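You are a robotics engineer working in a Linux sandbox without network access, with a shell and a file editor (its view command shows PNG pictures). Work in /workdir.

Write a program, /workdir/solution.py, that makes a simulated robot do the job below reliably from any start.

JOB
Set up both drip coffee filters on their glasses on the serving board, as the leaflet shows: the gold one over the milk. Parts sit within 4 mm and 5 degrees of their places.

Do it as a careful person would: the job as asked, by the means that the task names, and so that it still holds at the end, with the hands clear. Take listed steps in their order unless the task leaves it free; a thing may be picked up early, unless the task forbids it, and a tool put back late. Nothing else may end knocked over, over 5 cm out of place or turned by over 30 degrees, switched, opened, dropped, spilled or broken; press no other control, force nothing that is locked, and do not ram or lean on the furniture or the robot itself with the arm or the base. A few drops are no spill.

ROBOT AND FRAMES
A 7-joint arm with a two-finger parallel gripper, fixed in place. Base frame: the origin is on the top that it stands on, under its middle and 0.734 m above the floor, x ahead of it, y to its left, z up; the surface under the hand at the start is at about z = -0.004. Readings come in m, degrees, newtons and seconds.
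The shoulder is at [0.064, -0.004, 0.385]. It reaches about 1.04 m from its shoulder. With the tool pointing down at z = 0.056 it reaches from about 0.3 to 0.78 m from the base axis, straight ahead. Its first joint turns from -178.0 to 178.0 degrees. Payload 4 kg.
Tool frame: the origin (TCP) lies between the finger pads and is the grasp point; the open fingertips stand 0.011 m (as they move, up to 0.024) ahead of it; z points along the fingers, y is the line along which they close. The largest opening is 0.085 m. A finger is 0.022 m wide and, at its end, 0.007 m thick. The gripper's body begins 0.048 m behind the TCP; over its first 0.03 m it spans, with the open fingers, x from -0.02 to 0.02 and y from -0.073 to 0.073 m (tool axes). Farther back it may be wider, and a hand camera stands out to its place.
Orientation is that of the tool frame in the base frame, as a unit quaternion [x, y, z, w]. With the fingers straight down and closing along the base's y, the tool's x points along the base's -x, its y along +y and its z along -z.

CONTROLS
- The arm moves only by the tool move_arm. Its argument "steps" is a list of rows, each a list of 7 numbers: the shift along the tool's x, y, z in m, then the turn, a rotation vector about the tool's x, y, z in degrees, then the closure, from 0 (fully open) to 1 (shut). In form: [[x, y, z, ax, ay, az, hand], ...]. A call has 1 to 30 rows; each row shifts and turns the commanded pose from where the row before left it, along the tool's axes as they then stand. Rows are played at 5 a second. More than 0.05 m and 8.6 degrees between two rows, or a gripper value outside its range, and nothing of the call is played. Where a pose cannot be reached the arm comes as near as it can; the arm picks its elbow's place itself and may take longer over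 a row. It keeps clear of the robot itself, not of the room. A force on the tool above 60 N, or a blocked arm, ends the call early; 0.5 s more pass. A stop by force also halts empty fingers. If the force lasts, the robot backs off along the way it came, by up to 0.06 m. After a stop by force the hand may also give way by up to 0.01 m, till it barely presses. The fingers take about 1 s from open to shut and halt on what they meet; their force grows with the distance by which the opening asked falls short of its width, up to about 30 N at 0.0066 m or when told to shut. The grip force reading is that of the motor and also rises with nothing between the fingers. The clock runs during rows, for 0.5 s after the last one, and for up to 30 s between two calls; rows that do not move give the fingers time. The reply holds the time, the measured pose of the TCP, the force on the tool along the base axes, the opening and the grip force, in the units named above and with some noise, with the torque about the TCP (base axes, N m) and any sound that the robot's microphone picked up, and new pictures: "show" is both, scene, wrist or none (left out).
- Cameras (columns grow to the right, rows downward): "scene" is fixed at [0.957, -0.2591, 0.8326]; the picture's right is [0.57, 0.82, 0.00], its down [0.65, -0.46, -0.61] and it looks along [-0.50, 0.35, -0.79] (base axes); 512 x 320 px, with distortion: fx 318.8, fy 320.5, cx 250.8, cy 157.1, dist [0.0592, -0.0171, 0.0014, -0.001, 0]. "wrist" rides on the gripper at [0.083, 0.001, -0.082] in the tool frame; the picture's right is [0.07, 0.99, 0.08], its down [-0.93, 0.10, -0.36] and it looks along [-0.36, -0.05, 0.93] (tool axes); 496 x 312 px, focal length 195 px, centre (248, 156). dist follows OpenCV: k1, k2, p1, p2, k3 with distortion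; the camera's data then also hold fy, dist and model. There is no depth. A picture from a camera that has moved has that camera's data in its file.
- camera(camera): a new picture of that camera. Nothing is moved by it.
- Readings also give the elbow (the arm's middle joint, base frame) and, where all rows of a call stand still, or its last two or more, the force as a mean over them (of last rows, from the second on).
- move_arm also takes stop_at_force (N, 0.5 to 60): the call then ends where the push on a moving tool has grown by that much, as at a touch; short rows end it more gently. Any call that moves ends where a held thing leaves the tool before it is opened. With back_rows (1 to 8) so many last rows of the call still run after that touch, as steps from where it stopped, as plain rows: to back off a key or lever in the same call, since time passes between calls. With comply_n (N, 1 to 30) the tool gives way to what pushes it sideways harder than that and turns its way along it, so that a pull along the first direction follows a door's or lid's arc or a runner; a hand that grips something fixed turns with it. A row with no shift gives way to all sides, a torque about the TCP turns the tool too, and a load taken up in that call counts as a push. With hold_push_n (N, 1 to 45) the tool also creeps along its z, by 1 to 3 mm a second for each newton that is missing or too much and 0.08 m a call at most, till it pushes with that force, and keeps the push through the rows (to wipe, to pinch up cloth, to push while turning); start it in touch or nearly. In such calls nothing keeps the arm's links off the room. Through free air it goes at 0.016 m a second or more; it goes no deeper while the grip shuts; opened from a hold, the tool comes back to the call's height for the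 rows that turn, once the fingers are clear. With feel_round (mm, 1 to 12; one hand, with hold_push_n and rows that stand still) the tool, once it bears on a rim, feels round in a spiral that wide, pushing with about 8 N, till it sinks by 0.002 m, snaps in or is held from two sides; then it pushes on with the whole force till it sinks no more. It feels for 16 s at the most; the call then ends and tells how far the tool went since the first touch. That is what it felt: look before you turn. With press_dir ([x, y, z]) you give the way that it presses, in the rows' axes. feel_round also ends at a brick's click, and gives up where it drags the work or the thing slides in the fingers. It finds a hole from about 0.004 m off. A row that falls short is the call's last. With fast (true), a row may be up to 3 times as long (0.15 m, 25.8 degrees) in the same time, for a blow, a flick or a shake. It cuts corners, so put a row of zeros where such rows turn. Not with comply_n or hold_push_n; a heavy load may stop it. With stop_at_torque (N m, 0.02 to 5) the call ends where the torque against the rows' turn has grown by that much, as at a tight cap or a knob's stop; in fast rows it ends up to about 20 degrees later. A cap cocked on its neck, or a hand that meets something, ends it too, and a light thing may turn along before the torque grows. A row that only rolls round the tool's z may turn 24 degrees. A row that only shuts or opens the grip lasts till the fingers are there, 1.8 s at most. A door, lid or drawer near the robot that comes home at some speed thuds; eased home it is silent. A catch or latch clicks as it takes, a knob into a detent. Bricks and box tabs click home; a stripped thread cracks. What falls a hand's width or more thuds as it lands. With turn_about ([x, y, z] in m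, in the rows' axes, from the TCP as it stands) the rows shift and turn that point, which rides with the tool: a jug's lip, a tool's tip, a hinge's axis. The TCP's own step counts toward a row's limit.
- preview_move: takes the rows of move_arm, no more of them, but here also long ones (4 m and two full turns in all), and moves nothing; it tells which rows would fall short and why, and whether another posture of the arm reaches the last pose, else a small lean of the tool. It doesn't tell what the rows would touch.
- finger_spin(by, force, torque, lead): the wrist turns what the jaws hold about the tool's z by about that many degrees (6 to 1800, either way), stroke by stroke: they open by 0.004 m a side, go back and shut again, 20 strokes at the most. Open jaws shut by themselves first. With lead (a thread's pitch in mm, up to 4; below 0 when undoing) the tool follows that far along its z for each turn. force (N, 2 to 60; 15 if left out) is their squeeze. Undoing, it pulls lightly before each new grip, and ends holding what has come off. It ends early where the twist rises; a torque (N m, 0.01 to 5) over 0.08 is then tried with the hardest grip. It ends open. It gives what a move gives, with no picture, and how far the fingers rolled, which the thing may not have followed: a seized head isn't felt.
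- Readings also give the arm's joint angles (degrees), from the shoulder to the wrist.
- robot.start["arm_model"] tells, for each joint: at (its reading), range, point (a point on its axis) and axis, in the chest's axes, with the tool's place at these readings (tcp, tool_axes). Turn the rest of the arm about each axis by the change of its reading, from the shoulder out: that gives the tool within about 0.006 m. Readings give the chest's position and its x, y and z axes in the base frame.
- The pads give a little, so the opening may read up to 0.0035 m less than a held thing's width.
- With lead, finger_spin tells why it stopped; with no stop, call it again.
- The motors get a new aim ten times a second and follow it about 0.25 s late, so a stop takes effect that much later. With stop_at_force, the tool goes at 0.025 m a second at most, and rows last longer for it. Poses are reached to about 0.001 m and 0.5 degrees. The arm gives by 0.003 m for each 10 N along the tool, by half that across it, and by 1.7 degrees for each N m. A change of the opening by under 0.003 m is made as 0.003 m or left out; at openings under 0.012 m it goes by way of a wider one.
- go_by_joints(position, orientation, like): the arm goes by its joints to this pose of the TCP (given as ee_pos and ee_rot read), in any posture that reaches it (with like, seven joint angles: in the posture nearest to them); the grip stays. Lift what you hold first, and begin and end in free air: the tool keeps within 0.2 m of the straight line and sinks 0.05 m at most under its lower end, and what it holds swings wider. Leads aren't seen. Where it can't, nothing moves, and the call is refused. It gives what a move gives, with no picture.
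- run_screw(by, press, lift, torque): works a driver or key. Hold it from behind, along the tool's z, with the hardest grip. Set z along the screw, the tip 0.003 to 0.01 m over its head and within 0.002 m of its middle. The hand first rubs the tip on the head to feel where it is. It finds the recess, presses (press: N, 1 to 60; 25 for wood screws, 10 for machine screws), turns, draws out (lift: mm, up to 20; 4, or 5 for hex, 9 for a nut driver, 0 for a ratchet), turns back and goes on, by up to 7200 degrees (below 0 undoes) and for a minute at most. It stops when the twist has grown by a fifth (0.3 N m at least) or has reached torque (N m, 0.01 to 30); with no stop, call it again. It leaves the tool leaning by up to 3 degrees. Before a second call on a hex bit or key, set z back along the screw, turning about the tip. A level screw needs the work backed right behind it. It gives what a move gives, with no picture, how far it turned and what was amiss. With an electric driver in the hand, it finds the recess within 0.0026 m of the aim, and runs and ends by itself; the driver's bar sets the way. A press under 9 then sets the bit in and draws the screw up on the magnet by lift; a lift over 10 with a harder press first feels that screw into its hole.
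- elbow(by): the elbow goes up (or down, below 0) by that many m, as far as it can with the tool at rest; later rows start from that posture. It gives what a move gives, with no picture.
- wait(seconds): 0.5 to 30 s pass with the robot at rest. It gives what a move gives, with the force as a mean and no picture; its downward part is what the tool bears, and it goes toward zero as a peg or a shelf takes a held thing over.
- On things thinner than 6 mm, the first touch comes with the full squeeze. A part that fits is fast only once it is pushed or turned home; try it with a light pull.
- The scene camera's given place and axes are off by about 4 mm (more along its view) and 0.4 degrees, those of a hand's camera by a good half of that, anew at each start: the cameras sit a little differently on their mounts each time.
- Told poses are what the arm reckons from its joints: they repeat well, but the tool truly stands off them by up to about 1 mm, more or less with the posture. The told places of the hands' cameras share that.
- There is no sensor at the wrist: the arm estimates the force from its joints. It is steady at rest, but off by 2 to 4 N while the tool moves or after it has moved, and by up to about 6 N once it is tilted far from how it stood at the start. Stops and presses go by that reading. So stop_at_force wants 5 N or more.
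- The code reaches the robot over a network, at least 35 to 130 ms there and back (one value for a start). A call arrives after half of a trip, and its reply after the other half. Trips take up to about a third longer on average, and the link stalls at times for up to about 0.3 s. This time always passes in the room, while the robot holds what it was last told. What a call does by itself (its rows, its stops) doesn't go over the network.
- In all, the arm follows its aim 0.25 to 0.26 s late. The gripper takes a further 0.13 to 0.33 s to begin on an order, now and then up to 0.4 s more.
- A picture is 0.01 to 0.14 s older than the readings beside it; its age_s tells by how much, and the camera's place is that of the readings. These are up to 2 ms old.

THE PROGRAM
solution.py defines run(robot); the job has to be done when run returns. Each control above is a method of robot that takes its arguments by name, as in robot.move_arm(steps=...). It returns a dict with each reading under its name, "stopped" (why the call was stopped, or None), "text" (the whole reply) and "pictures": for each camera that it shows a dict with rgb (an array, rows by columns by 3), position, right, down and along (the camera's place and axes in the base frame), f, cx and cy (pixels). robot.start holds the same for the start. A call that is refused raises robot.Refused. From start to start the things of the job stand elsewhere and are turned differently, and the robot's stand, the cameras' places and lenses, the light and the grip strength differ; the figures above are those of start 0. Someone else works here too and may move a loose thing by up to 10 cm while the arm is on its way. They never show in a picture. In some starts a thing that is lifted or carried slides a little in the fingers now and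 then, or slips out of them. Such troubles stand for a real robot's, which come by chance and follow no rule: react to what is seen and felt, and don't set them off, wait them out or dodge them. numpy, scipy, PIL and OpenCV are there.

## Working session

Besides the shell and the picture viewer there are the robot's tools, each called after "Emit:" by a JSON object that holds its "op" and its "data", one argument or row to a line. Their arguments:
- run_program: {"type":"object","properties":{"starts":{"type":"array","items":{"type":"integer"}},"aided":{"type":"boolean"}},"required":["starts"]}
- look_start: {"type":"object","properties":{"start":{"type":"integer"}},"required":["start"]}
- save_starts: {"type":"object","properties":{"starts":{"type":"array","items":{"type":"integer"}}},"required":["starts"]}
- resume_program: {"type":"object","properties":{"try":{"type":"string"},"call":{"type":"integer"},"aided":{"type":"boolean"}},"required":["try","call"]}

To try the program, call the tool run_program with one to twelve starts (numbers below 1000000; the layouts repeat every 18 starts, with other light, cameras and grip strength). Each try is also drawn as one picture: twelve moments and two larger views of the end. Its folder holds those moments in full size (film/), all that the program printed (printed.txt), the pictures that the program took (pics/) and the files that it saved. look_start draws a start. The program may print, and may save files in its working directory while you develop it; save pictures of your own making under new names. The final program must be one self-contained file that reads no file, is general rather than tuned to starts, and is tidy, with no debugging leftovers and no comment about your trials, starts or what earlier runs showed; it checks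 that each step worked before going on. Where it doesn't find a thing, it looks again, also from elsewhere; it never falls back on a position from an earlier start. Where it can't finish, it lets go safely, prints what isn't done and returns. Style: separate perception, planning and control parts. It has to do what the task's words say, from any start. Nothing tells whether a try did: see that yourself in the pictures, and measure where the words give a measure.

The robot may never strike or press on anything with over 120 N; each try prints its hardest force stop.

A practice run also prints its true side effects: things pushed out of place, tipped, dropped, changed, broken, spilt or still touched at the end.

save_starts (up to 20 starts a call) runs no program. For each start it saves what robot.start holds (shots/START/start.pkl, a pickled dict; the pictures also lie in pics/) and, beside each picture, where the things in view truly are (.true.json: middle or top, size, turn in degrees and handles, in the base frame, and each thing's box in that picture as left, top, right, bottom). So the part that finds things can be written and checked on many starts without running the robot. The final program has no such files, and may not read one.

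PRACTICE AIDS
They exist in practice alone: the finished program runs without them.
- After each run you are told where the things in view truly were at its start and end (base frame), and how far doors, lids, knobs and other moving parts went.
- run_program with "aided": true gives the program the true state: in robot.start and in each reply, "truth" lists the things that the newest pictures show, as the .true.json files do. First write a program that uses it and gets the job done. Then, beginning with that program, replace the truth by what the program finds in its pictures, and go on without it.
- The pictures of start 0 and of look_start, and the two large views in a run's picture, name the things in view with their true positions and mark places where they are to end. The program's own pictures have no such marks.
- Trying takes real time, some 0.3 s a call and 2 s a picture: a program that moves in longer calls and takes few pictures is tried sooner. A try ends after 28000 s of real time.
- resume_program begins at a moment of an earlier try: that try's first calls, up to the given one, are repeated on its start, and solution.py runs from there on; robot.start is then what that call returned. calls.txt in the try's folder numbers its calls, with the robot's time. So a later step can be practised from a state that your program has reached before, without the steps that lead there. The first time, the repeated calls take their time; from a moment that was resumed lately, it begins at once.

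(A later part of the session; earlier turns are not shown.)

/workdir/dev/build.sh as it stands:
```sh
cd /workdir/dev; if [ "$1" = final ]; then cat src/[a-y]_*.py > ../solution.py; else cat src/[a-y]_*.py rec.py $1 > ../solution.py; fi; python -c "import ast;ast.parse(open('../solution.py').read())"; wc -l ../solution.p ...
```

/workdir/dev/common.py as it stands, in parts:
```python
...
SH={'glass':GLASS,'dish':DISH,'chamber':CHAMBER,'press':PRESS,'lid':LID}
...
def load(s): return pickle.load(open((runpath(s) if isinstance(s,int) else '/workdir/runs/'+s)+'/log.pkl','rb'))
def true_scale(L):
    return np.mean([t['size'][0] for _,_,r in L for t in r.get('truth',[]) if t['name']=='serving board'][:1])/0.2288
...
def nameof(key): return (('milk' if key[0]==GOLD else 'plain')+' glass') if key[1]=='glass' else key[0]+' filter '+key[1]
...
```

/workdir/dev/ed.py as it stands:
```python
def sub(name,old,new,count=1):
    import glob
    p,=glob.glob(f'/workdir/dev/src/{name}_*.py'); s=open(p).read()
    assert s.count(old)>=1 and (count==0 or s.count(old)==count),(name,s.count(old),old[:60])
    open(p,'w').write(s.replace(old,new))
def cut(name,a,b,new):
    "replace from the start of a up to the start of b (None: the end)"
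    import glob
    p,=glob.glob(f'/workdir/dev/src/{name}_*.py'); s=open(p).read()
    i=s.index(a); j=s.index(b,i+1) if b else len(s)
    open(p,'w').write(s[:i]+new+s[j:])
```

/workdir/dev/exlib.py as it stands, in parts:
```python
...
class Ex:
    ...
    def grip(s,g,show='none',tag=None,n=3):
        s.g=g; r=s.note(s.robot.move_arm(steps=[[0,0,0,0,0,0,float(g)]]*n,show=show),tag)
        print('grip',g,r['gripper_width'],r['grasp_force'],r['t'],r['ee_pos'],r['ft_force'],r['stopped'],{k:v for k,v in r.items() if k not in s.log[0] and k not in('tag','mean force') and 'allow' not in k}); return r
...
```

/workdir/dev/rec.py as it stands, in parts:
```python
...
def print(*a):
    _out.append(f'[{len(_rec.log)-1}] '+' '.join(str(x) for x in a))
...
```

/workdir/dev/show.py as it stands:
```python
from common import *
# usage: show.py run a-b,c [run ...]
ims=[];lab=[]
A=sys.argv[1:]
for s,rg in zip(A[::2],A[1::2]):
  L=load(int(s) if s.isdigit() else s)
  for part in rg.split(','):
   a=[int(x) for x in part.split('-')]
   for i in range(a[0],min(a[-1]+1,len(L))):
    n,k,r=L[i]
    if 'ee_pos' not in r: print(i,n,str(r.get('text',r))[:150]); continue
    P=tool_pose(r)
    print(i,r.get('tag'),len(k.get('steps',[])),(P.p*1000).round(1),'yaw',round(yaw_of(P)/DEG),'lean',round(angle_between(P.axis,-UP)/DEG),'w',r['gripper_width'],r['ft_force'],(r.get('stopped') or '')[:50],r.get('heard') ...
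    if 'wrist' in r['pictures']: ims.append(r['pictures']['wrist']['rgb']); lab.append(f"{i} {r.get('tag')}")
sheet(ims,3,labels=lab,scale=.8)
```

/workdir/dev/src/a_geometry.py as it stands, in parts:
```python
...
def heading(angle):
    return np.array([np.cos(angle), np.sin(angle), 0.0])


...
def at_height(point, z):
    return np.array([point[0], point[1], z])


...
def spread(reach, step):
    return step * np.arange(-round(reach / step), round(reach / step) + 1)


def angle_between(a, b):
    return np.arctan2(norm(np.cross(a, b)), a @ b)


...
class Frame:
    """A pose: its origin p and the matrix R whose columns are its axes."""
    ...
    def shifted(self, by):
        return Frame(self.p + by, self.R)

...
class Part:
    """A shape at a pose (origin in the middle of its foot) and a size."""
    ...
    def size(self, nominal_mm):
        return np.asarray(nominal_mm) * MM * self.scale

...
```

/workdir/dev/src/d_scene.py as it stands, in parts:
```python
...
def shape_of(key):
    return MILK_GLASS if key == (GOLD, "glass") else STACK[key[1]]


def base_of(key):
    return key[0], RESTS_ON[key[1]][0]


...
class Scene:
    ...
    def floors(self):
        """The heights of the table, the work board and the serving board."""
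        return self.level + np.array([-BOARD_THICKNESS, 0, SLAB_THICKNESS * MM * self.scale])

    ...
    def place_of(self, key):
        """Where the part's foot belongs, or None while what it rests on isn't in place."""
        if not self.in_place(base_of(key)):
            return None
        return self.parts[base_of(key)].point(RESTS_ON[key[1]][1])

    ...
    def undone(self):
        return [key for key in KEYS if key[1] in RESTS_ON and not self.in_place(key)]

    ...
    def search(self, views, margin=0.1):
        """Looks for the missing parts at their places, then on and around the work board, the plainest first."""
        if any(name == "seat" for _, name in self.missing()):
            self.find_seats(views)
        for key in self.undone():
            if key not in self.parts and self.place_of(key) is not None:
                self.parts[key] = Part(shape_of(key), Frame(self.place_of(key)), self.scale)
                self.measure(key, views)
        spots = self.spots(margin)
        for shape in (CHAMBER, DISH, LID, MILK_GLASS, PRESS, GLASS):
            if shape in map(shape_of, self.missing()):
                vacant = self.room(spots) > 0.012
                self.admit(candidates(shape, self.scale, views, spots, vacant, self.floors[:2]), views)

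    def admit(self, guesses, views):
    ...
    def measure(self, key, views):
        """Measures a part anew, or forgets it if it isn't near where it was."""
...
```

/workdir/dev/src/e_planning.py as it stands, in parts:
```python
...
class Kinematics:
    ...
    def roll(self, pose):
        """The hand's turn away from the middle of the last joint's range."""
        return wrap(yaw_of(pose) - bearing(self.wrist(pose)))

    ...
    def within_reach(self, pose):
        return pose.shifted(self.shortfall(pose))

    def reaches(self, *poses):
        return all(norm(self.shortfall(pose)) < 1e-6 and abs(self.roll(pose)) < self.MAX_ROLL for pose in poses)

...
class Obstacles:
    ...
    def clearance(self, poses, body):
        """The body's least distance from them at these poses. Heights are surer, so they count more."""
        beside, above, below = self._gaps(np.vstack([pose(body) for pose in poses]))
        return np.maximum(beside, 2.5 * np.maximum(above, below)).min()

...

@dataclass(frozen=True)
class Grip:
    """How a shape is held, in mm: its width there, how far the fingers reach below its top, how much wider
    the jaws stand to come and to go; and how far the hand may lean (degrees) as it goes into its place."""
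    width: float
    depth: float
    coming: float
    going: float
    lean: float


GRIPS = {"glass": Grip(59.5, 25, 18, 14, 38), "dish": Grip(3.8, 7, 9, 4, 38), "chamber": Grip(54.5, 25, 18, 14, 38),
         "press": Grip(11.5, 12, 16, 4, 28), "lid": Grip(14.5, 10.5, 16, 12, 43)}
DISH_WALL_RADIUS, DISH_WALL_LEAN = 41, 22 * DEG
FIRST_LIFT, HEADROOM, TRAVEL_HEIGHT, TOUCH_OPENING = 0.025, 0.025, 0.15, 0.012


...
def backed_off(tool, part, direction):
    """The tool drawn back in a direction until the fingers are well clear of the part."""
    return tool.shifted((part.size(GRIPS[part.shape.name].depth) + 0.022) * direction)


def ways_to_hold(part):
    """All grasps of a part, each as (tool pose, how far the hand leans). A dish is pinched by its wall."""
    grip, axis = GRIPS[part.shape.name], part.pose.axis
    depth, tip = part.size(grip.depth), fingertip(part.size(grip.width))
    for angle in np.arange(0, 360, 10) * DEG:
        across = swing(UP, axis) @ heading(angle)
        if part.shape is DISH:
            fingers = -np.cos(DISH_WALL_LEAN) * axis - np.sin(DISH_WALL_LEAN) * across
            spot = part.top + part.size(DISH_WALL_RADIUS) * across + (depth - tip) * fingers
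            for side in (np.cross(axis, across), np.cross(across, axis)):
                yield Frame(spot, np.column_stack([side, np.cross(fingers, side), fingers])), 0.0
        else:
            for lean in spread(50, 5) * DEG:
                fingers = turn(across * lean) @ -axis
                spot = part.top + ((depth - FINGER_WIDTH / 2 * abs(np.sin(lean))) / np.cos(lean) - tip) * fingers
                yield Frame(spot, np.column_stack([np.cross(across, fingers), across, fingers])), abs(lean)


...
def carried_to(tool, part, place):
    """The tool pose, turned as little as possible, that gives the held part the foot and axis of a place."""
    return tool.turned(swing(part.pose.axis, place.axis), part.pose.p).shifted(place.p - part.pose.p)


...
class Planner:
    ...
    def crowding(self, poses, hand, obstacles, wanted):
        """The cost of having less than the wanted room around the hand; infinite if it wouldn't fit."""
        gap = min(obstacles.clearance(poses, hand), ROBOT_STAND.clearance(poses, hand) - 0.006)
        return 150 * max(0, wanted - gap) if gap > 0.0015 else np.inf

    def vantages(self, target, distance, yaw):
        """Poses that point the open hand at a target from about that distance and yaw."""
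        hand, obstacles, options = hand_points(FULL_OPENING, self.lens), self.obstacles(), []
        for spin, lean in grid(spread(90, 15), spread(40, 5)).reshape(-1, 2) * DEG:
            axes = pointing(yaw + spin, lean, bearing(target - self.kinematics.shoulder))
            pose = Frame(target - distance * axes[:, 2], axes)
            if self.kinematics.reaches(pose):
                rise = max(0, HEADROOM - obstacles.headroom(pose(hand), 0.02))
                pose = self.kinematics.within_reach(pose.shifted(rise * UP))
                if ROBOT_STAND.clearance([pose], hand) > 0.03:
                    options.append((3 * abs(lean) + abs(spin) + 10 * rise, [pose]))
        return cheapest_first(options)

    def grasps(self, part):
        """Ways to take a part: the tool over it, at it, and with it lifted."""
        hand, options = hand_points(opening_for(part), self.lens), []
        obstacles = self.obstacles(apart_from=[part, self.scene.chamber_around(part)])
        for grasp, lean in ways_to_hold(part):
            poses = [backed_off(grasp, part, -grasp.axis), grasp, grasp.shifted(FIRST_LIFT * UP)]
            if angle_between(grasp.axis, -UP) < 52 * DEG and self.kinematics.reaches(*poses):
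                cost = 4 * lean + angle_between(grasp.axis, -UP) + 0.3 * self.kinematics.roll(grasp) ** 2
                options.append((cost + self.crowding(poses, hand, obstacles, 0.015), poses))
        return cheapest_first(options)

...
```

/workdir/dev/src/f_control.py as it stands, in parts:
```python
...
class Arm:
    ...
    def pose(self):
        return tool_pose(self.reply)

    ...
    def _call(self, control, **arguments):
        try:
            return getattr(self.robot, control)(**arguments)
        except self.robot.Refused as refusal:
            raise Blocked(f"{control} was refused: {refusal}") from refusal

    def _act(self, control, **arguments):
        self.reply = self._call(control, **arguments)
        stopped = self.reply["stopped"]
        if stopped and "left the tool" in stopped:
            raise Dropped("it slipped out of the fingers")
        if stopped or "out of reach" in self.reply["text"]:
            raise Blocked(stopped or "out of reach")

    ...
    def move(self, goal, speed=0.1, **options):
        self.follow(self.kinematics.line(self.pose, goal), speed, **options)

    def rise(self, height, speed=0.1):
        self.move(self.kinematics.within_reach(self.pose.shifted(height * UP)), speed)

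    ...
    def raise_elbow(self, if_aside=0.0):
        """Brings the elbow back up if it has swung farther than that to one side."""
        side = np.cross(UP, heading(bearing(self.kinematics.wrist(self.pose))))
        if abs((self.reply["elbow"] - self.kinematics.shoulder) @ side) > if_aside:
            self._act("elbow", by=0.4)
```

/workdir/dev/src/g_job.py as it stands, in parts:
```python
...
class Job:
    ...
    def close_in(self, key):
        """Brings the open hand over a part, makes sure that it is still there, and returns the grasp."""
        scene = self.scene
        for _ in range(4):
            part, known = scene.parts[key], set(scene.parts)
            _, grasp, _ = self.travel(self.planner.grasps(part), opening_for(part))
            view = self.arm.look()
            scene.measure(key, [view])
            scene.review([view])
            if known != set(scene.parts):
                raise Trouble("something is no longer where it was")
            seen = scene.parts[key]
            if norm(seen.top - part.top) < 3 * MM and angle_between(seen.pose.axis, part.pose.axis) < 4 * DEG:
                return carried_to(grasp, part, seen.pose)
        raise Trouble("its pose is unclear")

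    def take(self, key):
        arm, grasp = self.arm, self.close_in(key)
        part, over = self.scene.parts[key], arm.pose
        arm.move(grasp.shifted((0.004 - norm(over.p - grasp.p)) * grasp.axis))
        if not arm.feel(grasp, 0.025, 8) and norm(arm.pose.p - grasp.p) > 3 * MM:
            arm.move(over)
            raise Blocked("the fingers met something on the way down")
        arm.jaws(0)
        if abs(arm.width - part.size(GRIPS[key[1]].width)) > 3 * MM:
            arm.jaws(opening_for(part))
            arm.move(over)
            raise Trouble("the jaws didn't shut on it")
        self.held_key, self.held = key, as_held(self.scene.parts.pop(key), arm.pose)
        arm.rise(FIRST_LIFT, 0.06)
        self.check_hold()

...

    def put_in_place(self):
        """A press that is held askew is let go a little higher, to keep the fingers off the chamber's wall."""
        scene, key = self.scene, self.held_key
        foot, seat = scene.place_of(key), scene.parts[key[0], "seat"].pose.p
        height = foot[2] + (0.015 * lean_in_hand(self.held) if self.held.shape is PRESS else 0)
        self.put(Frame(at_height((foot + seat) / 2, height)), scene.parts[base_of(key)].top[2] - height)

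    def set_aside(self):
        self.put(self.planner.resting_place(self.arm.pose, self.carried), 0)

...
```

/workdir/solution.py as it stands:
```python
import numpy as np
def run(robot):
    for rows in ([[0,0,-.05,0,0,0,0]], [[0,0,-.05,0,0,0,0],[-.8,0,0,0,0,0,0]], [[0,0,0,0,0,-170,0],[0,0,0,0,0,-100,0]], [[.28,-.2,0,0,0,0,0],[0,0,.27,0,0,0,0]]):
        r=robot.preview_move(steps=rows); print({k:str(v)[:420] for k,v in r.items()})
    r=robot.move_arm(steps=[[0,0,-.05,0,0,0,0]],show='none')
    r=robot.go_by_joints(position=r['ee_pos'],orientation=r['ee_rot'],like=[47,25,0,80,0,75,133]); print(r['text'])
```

View /workdir/my/t.png

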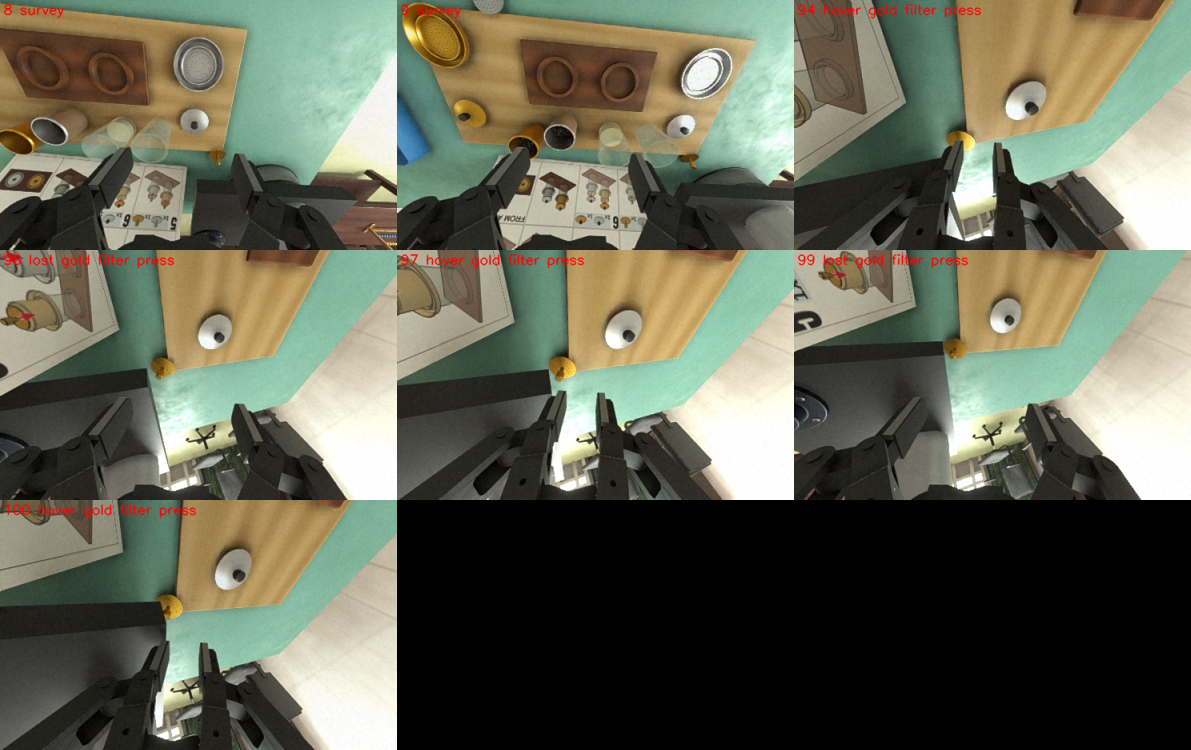

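```bash
cd /workdir/dev; python - <<'E'
from ed import *
cut('e','@dataclass(frozen=True)\nclass Grip','DISH_WALL_RADIUS,','''@dataclass(frozen=True)
class Grip:
    """How a shape is held. In mm: its width there, how far the fingers reach below its top, and how much
    wider the jaws stand to come and to go. In degrees: how far the hand may lean to take it and to fit it."""
    width: float
    depth: float
    coming: float
    going: float
    taking_lean: float
    fitting_lean: float


GRIPS = {"glass": Grip(59.5, 25, 18, 14, 35, 28), "dish": Grip(3.8, 7, 9, 4, 0, 18),
         "chamber": Grip(54.5, 25, 18, 14, 35, 28), "press": Grip(11.5, 12, 16, 4, 70, 13),
         "lid": Grip(14.5, 11, 16, 12, 60, 28)}
''')
sub('e','for lean in spread(50, 5) * DEG:','for lean in spread(grip.taking_lean, 5) * DEG:')
sub('e','''    return tool.shifted((part.size(GRIPS[part.shape.name].depth) + 0.022) * direction)''','''    return tool.shifted((part.size(GRIPS[part.shape.name].depth) + 0.022) / direction[2] ** 2 * direction)''')
cut('e','            poses = [backed_off(grasp','        return cheapest_first','''            slant, over = angle_between(grasp.axis, -UP), backed_off(grasp, part, -grasp.axis)
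            if slant < 48 * DEG and self.kinematics.reaches(over, grasp):
                lifted = self.kinematics.within_reach(grasp.shifted(FIRST_LIFT * UP))
                poses = [over, grasp, lifted if ROBOT_STAND.clearance([lifted], hand) > 0.03 else over]
                cost = 4 * lean + slant + 0.3 * self.kinematics.roll(grasp) ** 2
                options.append((cost + self.crowding(poses, hand, obstacles, 0.015), poses))
''')
cut('g','    def put_in_place','    def set_aside','''    def put_in_place(self):
        """Aims between the middles of the part below and of the seat, so that small offsets don't add up."""
        scene, key = self.scene, self.held_key
        foot, seat = scene.place_of(key), scene.parts[key[0], "seat"].pose.p
        self.put(Frame(at_height((foot + seat) / 2, foot[2])), scene.parts[base_of(key)].top[2] - foot[2])

''')
sub('g','''makes sure that it is still there, and returns the grasp."""''','''makes sure that it is still there, and returns the tool poses
        at it and with it lifted."""''')
sub('g','_, grasp, _ = self.travel','_, grasp, lifted = self.travel')
sub('g','''                return carried_to(grasp, part, seen.pose)''','''                return grasp.shifted(seen.top - part.top), lifted.shifted(seen.top - part.top)''')
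sub('g','arm, grasp = self.arm, self.close_in(key)','arm, (grasp, lifted) = self.arm, self.close_in(key)')
sub('g','arm.rise(FIRST_LIFT, 0.06)','arm.move(lifted, 0.06)')
E
(python mock.py 8 6 > /tmp/a.txt 2>&1 & python mock.py 1 3 15 > /tmp/b.txt 2>&1; wait); cat /tmp/a.txt /tmp/b.txt | cut -c1-250 | tail -40; sh build.sh
```

```text
Traceback (most recent call last):
  File "/workdir/dev/mock.py", line 43, in <module>
    print(s,j.run(),'t',round(R.t),'calls',R.n,'pics',R.pics,'mingap',[(k,round(v*1000)) for k,v in R.gap.items() if v<.008],R.out,'cpu',round(time.time()-t))
            ~~~~~^^
  File "/workdir/dev/src/g_job.py", line 252, in run
    if self.held or not self.attempt(self.advance, key):
                        ~~~~~~~~~~~~^^^^^^^^^^^^^^^^^^^
  File "/workdir/dev/src/g_job.py", line 235, in attempt
    step(*arguments)
    ~~~~^^^^^^^^^^^^
  File "/workdir/dev/src/g_job.py", line 218, in advance
    if first == key and lean_in_hand(self.held) < GRIPS[key[1]].lean * DEG:
                                                  ^^^^^^^^^^^^^^^^^^
AttributeError: 'Grip' object has no attribute 'lean'
Traceback (most recent call last):
  File "/workdir/dev/mock.py", line 43, in <module>
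    print(s,j.run(),'t',round(R.t),'calls',R.n,'pics',R.pics,'mingap',[(k,round(v*1000)) for k,v in R.gap.items() if v<.008],R.out,'cpu',round(time.time()-t))
            ~~~~~^^
  File "/workdir/dev/src/g_job.py", line 252, in run
    if self.held or not self.attempt(self.advance, key):
                        ~~~~~~~~~~~~^^^^^^^^^^^^^^^^^^^
  File "/workdir/dev/src/g_job.py", line 235, in attempt
    step(*arguments)
    ~~~~^^^^^^^^^^^^
  File "/workdir/dev/src/g_job.py", line 218, in advance
    if first == key and lean_in_hand(self.held) < GRIPS[key[1]].lean * DEG:
                                                  ^^^^^^^^^^^^^^^^^^
AttributeError: 'Grip' object has no attribute 'lean'
1464 ../solution.py
```

Emit:
{"op": "run_program", "data": {
  "starts": [8,0],
  "aided": true
}}

```text
start 8: the program ran to its end; ended at 77 s after 51 calls; force stops 0; side effects: none; picture: runs/010_start8/film.png
truly, at the start (base frame, m): milk glass middle [0.205, 0.386, 0.051], turned 177.0 degrees; gold filter dish middle [0.359, 0.687, 0.017], turned -40.0 degrees; gold filter chamber middle [0.187, 0.559, 0.037], turned 81.0 degrees; gold filter press middle [0.139, 0.164, 0.019], turned -27.0 degrees; gold filter lid middle [0.227, 0.683, 0.023], turned -98.0 degrees; plain glass middle [0.214, 0.305, 0.051], turned 143.0 degrees; silver filter dish middle [0.346, 0.232, 0.017], turned -141.0 degrees; silver filter chamber middle [0.216, 0.489, 0.037], turned 144.0 degrees; silver filter press middle [0.425, 0.605, 0.018], turned -145.0 degrees; silver filter lid middle [0.235, 0.231, 0.023], turned 99.0 degrees
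truly, at the end (base frame, m): milk glass middle [0.205, 0.386, 0.051], turned 177.0 degrees; gold filter dish middle [0.359, 0.687, 0.017], turned -40.0 degrees; gold filter chamber middle [0.187, 0.559, 0.037], turned 81.0 degrees; gold filter press middle [0.139, 0.164, 0.019], turned -27.0 degrees; gold filter lid middle [0.227, 0.683, 0.023], turned -98.0 degrees; plain glass middle [0.214, 0.305, 0.051], turned 143.0 degrees; silver filter dish middle [0.346, 0.232, 0.017], turned -141.0 degrees; silver filter chamber middle [0.216, 0.489, 0.037], turned 144.0 degrees; silver filter press middle [0.425, 0.605, 0.018], turned -145.0 degrees; silver filter lid middle [0.235, 0.231, 0.023], turned 99.0 degrees; serving board middle [0.317, 0.443, 0.018], turned 91.0 degrees; coffee work board middle [0.278, 0.443, 0.003], turned 91.0 degrees; leaflet middle [0.004, 0.454, 0.13], turned 87.0 degrees
[14] take_stock: out of reach
[49] take_stock: out of reach
[51] free_hand: out of reach
[51] Not done. Not in place: gold glass, silver glass, gold dish, silver dish, gold chamber, silver chamber, gold press, silver press, gold lid, silver lid
[51] cpu 2

start 0: the program ran to its end; ended at 154 s after 74 calls; force stops 0; side effects: phin glass gold is still touched; picture: runs/010_start0/film.png
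truly, at the start (base frame, m): milk glass middle [0.63, 0.193, 0.048], turned -47.0 degrees; gold filter dish middle [0.259, -0.014, 0.007], turned -6.0 degrees; gold filter chamber middle [0.341, 0.217, 0.035], turned 27.0 degrees; gold filter press middle [0.281, 0.125, 0.022], turned 21.0 degrees; gold filter lid middle [0.721, 0.16, 0.022], turned -54.0 degrees; plain glass middle [0.431, 0.221, 0.048], turned 89.0 degrees; silver filter dish middle [0.725, -0.039, 0.007], turned 128.0 degrees; silver filter chamber middle [0.538, 0.194, 0.035], turned -90.0 degrees; silver filter press middle [0.533, -0.028, 0.011], turned -80.0 degrees; silver filter lid middle [0.234, 0.233, 0.022], turned -155.0 degrees; leaflet middle [0.456, 0.382, 0.129], turned -5.0 degrees; coffee work board middle [0.479, 0.121, 0.002], turned -3.0 degrees; serving board middle [0.477, 0.084, 0.017], turned -3.0 degrees
truly, at the end (base frame, m): milk glass middle [0.629, 0.192, 0.073], turned -47.0 degrees; gold filter dish middle [0.259, -0.014, 0.007], turned -6.0 degrees; gold filter chamber middle [0.341, 0.217, 0.035], turned 27.0 degrees; gold filter press middle [0.281, 0.125, 0.022], turned 21.0 degrees; gold filter lid middle [0.721, 0.16, 0.022], turned -54.0 degrees; plain glass middle [0.431, 0.221, 0.048], turned 89.0 degrees; silver filter dish middle [0.725, -0.039, 0.007], turned 128.0 degrees; silver filter chamber middle [0.538, 0.194, 0.035], turned -90.0 degrees; silver filter press middle [0.533, -0.028, 0.011], turned -80.0 degrees; silver filter lid middle [0.234, 0.233, 0.022], turned -155.0 degrees; coffee work board middle [0.479, 0.121, 0.002], turned -3.0 degrees; serving board middle [0.477, 0.084, 0.017], turned -3.0 degrees; leaflet middle [0.456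, 0.382, 0.129], turned -5.0 degrees; yellow t-shirt middle [0.971, 0.111, 0.032], its own corners (two of the hem, then the upper outer ends) [[1.05, 0.111, 0.002], [0.978, 0.107, 0.002], [0.927, 0.212, 0.001], [1.022, 0.031, 0.001]], the middle of its top edge [0.889, 0.138, 0.005], 20% lying open; blue washing tray middle [0.975, 0.12, 0.022], turned 87.0 degrees
[23] take_stock: out of reach
[58]   LOST gold glass search 0.14
[58]   LOST silver glass search 0.32
[65]   LOST gold glass search 0.14
[65]   LOST silver glass search 0.32
[74] CRASH Traceback (most recent call last):
  File "solution.py", line 1460, in run
    try: _run(_rec)
         ~~~~^^^^^^
  File "solution.py", line 1414, in run
    undone = Job(robot).run()
  File "solution.py", line 1402, in run
    if self.held or not self.attempt(self.advance, key):
                        ~~~~~~~~~~~~^^^^^^^^^^^^^^^^^^^
  File "solution.py", line 1385, in attempt
    step(*arguments)
    ~~~~^^^^^^^^^^^^
  File "solution.py", line 1368, in advance
    if first == key and lean_in_hand(self.held) < GRIPS[key[1]].lean * DEG:
                                                  ^^^^^^^^^^^^^^^^^^
AttributeError: 'Grip' object has no attribute 'lean'

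[74] cpu 35
```

```bash
cd /workdir/dev; sed -i 's/GRIPS\[key\[1\]\].lean /GRIPS[key[1]].fitting_lean /' src/g_job.py; cat > t.py <<'E'
from common import *
for s,I in(('010_start8',(13,14,15,48,49,51)),('010_start0',(22,23))):
    L=load(s)
    for i in I:
        n,k,r=L[i]; print(i,n,r['tag'],r['text'].split('\n')[0][:300],[l for l in r['text'].split('\n') if 'reach' in l][:1],r.get('joint angles'),r.get('elbow'),r.get('ee_pos'))
E
python t.py
```

```text
13 move_arm take_stock/survey/travel t: 19.8 [] [35.4, 40.4, -42.0, 98.2, 32.3, 54.2, -0.1] [0.2841, 0.15, 0.708] [0.2767, 0.4068, 0.2175]
14 elbow take_stock/survey t: 21.4 ['out of reach, approached as far as the arm can: row 1'] [50.5, 34.4, -17.1, 98.8, 12.8, 48.8, 16.8] [0.2149, 0.1782, 0.733] [0.2765, 0.4071, 0.2173]
15 move_arm take_stock/find_work_place t: 23.3 [] [48.3, 23.6, -20.4, 83.0, 8.3, 74.9, 20.8] [0.175, 0.1198, 0.7711] [0.2764, 0.4066, 0.3805]
48 move_arm take_stock/travel t: 71.1 [] [36.6, 54.6, -41.5, 91.3, 43.7, 51.3, 76.1] [0.337, 0.197, 0.6322] [0.3127, 0.446, 0.1303]
49 elbow take_stock t: 73.5 ['out of reach, approached as far as the arm can: row 1'] [60.5, 46.2, 0.4, 92.3, -0.6, 41.3, 110.8] [0.2138, 0.262, 0.6761] [0.3128, 0.4462, 0.1305]
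51 elbow free_hand t: 76.8 ['out of reach, approached as far as the arm can: row 1'] [60.0, 41.4, -0.3, 90.6, 0.2, 47.9, 110.2] [0.204, 0.238, 0.7011] [0.3132, 0.446, 0.181]
22 move_arm take_stock/survey/travel t: 34.0 [] [47.5, 36.5, 47.4, 105.7, -33.4, 52.7, -79.7] [0.237, 0.182, 0.7201] [0.4782, 0.122, 0.2177]
23 elbow take_stock/survey t: 35.8 ['out of reach, approached as far as the arm can: row 1'] [29.3, 30.7, 18.9, 105.1, -13.3, 46.2, -98.7] [0.2521, 0.1009, 0.745] [0.4782, 0.1221, 0.218]
```

```bash
cd /workdir/dev; python - <<'E'
from ed import *
sub('f','''            self._act("elbow", by=0.4)''','''            self.reply = self._call("elbow", by=0.4)''')
blk='''        for key in self.undone():
            if key not in self.parts and self.place_of(key) is not None:
                self.parts[key] = Part(shape_of(key), Frame(self.place_of(key)), self.scale)
                self.measure(key, views)
'''
sub('d',blk,'')
sub('d','''vacant, self.floors[:2]), views)
''','''vacant, self.floors[:2]), views)
'''+blk)
E
(python mock.py 8 6 > /tmp/a.txt 2>&1 & python mock.py 1 3 15 > /tmp/b.txt 2>&1; wait); cat /tmp/a.txt /tmp/b.txt | cut -c1-250 | tail -20; sh build.sh
```

```text
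8 [] t 479 calls 312 pics 77 mingap [] ['gpress lean65 gap28', 'spress lean10 gap25'] cpu 6
6 [] t 440 calls 288 pics 71 mingap [] ['glid lean25 gap41'] cpu 6
1 [] t 475 calls 314 pics 77 mingap [] ['gpress lean30 gap21', 'glid lean5 gap41'] cpu 6
3 [] t 432 calls 288 pics 71 mingap [] ['gpress lean0 gap8', 'spress lean10 gap15'] cpu 6
15 [] t 439 calls 288 pics 71 mingap [] ['gpress lean5 gap13', 'slid lean10 gap30'] cpu 6
1464 ../solution.py
```

Emit:
{"op": "run_program", "data": {
  "starts": [8,0],
  "aided": true
}}

```text
start 8: the program ran to its end; ended at 557 s after 323 calls; force stops 0; side effects: none; picture: runs/011_start8/film.png
truly, at the start (base frame, m): milk glass middle [0.205, 0.386, 0.051], turned 177.0 degrees; gold filter dish middle [0.359, 0.687, 0.017], turned -40.0 degrees; gold filter chamber middle [0.187, 0.559, 0.037], turned 81.0 degrees; gold filter press middle [0.139, 0.164, 0.019], turned -27.0 degrees; gold filter lid middle [0.227, 0.683, 0.023], turned -98.0 degrees; plain glass middle [0.214, 0.305, 0.051], turned 143.0 degrees; silver filter dish middle [0.346, 0.232, 0.017], turned -141.0 degrees; silver filter chamber middle [0.216, 0.489, 0.037], turned 144.0 degrees; silver filter press middle [0.425, 0.605, 0.018], turned -145.0 degrees; silver filter lid middle [0.235, 0.231, 0.023], turned 99.0 degrees
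truly, at the end (base frame, m): milk glass middle [0.318, 0.385, 0.06], turned 177.0 degrees; gold filter dish middle [0.319, 0.385, 0.104], turned -41.0 degrees; gold filter chamber middle [0.318, 0.386, 0.132], turned 81.0 degrees; gold filter lid middle [0.319, 0.385, 0.169], turned -98.0 degrees; plain glass middle [0.317, 0.501, 0.06], turned 142.0 degrees; silver filter dish middle [0.317, 0.501, 0.104], turned -110.0 degrees; silver filter chamber middle [0.317, 0.501, 0.132], turned 144.0 degrees; silver filter lid middle [0.317, 0.5, 0.169], turned 98.0 degrees; serving board middle [0.317, 0.443, 0.018], turned 91.0 degrees; coffee work board middle [0.278, 0.443, 0.003], turned 91.0 degrees; leaflet middle [0.004, 0.454, 0.13], turned 87.0 degrees
[219]   meas gold press inspect [ 0.5 -0.2 -0.3] tilt 0.4 0.0 0.71
[323] Both filters are set up on their glasses.
[323] cpu 33

start 0: the program ran to its end; ended at 575 s after 333 calls; force stops 0; side effects: none; picture: runs/011_start0/film.png
truly, at the start (base frame, m): milk glass middle [0.63, 0.193, 0.048], turned -47.0 degrees; gold filter dish middle [0.259, -0.014, 0.007], turned -6.0 degrees; gold filter chamber middle [0.341, 0.217, 0.035], turned 27.0 degrees; gold filter press middle [0.281, 0.125, 0.022], turned 21.0 degrees; gold filter lid middle [0.721, 0.16, 0.022], turned -54.0 degrees; plain glass middle [0.431, 0.221, 0.048], turned 89.0 degrees; silver filter dish middle [0.725, -0.039, 0.007], turned 128.0 degrees; silver filter chamber middle [0.538, 0.194, 0.035], turned -90.0 degrees; silver filter press middle [0.533, -0.028, 0.011], turned -80.0 degrees; silver filter lid middle [0.234, 0.233, 0.022], turned -155.0 degrees; leaflet middle [0.456, 0.382, 0.129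], turned -5.0 degrees; coffee work board middle [0.479, 0.121, 0.002], turned -3.0 degrees; serving board middle [0.477, 0.084, 0.017], turned -3.0 degrees
truly, at the end (base frame, m): milk glass middle [0.422, 0.087, 0.057], turned -48.0 degrees; gold filter dish middle [0.422, 0.087, 0.101], turned 93.0 degrees; gold filter chamber middle [0.421, 0.087, 0.128], turned 27.0 degrees; gold filter lid middle [0.422, 0.087, 0.164], turned -55.0 degrees; plain glass middle [0.534, 0.083, 0.057], turned 88.0 degrees; silver filter dish middle [0.533, 0.083, 0.101], turned -172.0 degrees; silver filter chamber middle [0.533, 0.082, 0.128], turned -90.0 degrees; silver filter lid middle [0.533, 0.081, 0.164], turned -165.0 degrees; serving board middle [0.477, 0.085, 0.017], turned -3.0 degrees; coffee work board middle [0.479, 0.121, 0.002], turned -3.0 degrees; leaflet middle [0.456, 0.382, 0.129], turned -5.0 degrees
[48]   LOST gold glass close_in -0.04
[48] advance(('gold', 'glass'),): something is no longer where it was
[78]   meas gold glass inspect [0.4 0.2 0.1] tilt 0.0 0.0 0.78
[333] Both filters are set up on their glasses.
[333] cpu 36
```

View /workdir/runs/011_start8/film.png

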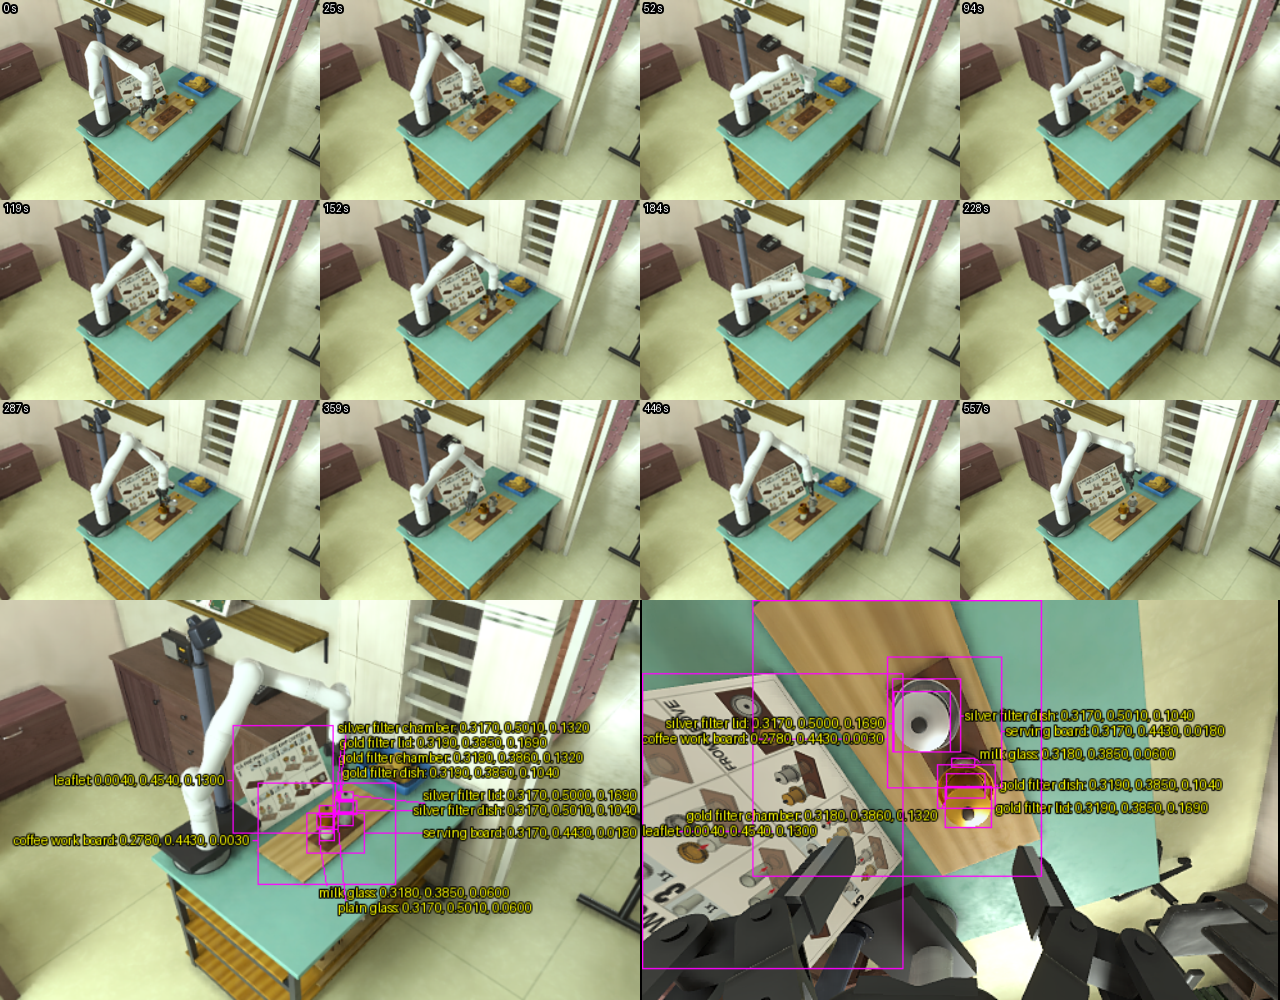

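```bash
cd /workdir/dev; ls ../runs/011_start8; du -sh ../runs/011_start8; df -h /workdir | tail -1; cat > ev.py <<'E'
# end state of aided runs against the truth
from common import *
np.set_printoptions(precision=1)
for d in sorted(sum((glob.glob('/workdir/runs/'+a+'*') for a in sys.argv[1:]),[])):
    L=load(d.split('/')[-1]); T={}; o=[]
    for _,_,r in L:
        for t in r.get('truth',[]): T[t['name']]=t
    sc=true_scale(L); B=T['serving board']; sn=L[-1][2]['snap']; worst=0
    for metal in(GOLD,SILVER):
        seat=min((np.array(B['centre'])+sg*.0555*sc*heading(B['yaw']*DEG) for sg in(-1,1)),key=lambda p:norm(p-sn['parts'][metal,'seat'][0]))
        c={n:np.array(T[nameof((metal,n))]['centre']) for n in SH}
        o.append(' '.join(f"{norm((c[n]-seat)[:2])*1000:.1f}"+(f"/{T[nameof((metal,n))]['tilt']}°" if T[nameof((metal,n))]['tilt'] else '') for n in SH)+f" dz{(c['press'][2]-c['chamber'][2])*1000/sc:.0f}")
    stops=[f"{i}:{r['tag'].split('/')[-1]}" for i,(n,k,r) in enumerate(L) if r.get('stopped') and 'feel_level' not in r['tag']]
    heard=[(i,r['heard']) for i,(n,k,r) in enumerate(L) if r.get('heard')]
    F=max((norm(r['ft_force']),i) for i,(n,k,r) in enumerate(L) if 'ft_force' in r)
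    print(d.split('/')[-1],' | '.join(o),f"sc{100*(sn['scale']/sc-1):.1f} F{F[0]:.0f}@{F[1]} elb{sum(n=='elbow' for n,_,_ in L)} nopre{sum('would fall short' in r for _,_,r in L)}",*stops,*heard)
E
python ev.py 011; python show.py 011_start8 196-246 | grep -v "preview\|travel" | cut -c1-170
```

```text
calls.txt
film
film.png
log.pkl
out.txt
pics
printed.txt
solution.py
63M	../runs/011_start8
/dev/vda        252G  2.7G   79G   4% /
011_start0 1.0 1.0 1.0 1.8 1.0 dz10 | 1.8 1.0 0.5 0.5 1.2 dz10 sc-0.3 F4@144 elb3 nopre0
011_start8 1.0 1.4 0.0 1.0 1.4 dz11 | 1.4 1.4 1.4 1.0 1.0 dz11 sc-0.1 F4@260 elb2 nopre0
198 advance/take/close_in gold press 1 [157.4 164.7  84.8] yaw 0 lean 27 w 0.028 [0.9, -1.4, -0.3]  
199 advance/take gold press 4 [157.1 164.5  80.3] yaw 0 lean 27 w 0.028 [1.5, -1.4, 0.8]  
200 advance/take gold press 11 [140.3 163.9  48.4] yaw 0 lean 27 w 0.028 [0.2, -1.4, -1.4]  
201 advance/take gold press 2 [140.2 164.4  48.1] yaw 0 lean 26 w 0.012 [0.4, -0.3, -1.4]  
202 advance/take gold press 7 [160.  164.8  86.7] yaw 0 lean 27 w 0.012 [-0.7, -1.6, -1.8]  
203 advance/take/check_hold gold press 1 [159.9 164.7  86.5] yaw 0 lean 27 w 0.012 [-0.7, -1.5, -1.8]  
206 advance/set_aside/put/check_hold gold press 1 [198.9 339.6  74. ] yaw 110 lean 48 w 0.012 [-1.3, -1.2, 1.0]  
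207 advance/set_aside/put gold press 7 [199.6 339.   55.4] yaw 110 lean 48 w 0.012 [-0.5, -0.9, 0.6]  
208 advance/set_aside/put/check_hold gold press 1 [199.7 339.1  55.6] yaw 110 lean 48 w 0.012 [-0.5, -1.0, 0.6]  
209 advance/set_aside/put gold press 4 [199.6 339.1  53.4] yaw 110 lean 48 w 0.012 [-0.5, -1.8, 0.1]  
210 advance/set_aside/put gold press 5 [199.6 339.2  50.2] yaw 110 lean 48 w 0.012 [-1.1, -1.5, 0.5]  
211 advance/set_aside/put/let_go gold press 2 [199.6 339.2  50.1] yaw 110 lean 48 w 0.016 [-1.1, -1.7, 0.7]  
212 advance/set_aside/put/let_go gold press 7 [199.2 339.   83.8] yaw 110 lean 48 w 0.016 [-1.3, -1.4, -2.2]  
216 advance/set_aside/put/let_go/inspect gold press 1 [204.2 326.6  99.8] yaw 116 lean 0 w 0.0851 [0.8, 0.2, 0.7]  
219 advance/set_aside/put/let_go/inspect gold press 1 [204.3 326.5 113.9] yaw 17 lean 0 w 0.0851 [1.1, -0.8, 1.5]  
223 advance/take/close_in gold press 1 [204.4 326.9  83.6] yaw 70 lean 0 w 0.0277 [-0.8, 0.5, 0.9]  
224 advance/take gold press 4 [203.6 326.1  80. ] yaw 70 lean 0 w 0.0277 [0.6, -0.3, -0.6]  
225 advance/take gold press 10 [205.  327.   49.4] yaw 70 lean 0 w 0.0277 [-0.5, 0.1, 1.2]  
226 advance/take gold press 2 [205.  327.   49.5] yaw 70 lean 0 w 0.012 [-0.5, 0.1, 1.4]  
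227 advance/take gold press 6 [204.8 326.9  74.7] yaw 70 lean 0 w 0.012 [-0.4, -0.8, -1.1]  
228 advance/take/check_hold gold press 1 [204.8 326.8  74.6] yaw 70 lean 0 w 0.012 [-0.6, -0.7, -1.0]  
231 advance/put_in_place/put/check_hold gold press 1 [317.8 386.3 227.4] yaw 70 lean 0 w 0.012 [-1.1, -0.8, -0.8]  
232 advance/put_in_place/put gold press 7 [317.2 386.7 207.1] yaw 70 lean 0 w 0.012 [-0.3, -0.2, -0.4]  
233 advance/put_in_place/put/check_hold gold press 1 [317.1 386.6 207.2] yaw 70 lean 0 w 0.012 [-0.3, -0.1, -0.4]  
234 advance/put_in_place/put gold press 4 [318.3 385.8 205.7] yaw 70 lean 0 w 0.012 [0.0, 0.3, 0.3]  
235 advance/put_in_place/put gold press 19 [318.1 385.6 168.9] yaw 70 lean 1 w 0.012 [0.4, 0.1, 0.9]  
236 advance/put_in_place/put/let_go gold press 2 [318.1 385.6 168.8] yaw 70 lean 1 w 0.0165 [0.6, 0.2, 0.8]  
237 advance/put_in_place/put/let_go gold press 7 [317.8 385.5 203. ] yaw 70 lean 1 w 0.0165 [0.6, 0.6, -0.9]  
241 advance/put_in_place/put/let_go/inspect gold press 1 [318.  385.6 212.2] yaw 106 lean 0 w 0.0851 [0.9, 0.4, -0.7]  
244 advance/put_in_place/put/let_go/inspect gold press 1 [318.2 385.5 211.9] yaw 6 lean 0 w 0.0851 [-0.7, 0.5, -0.3]  
```

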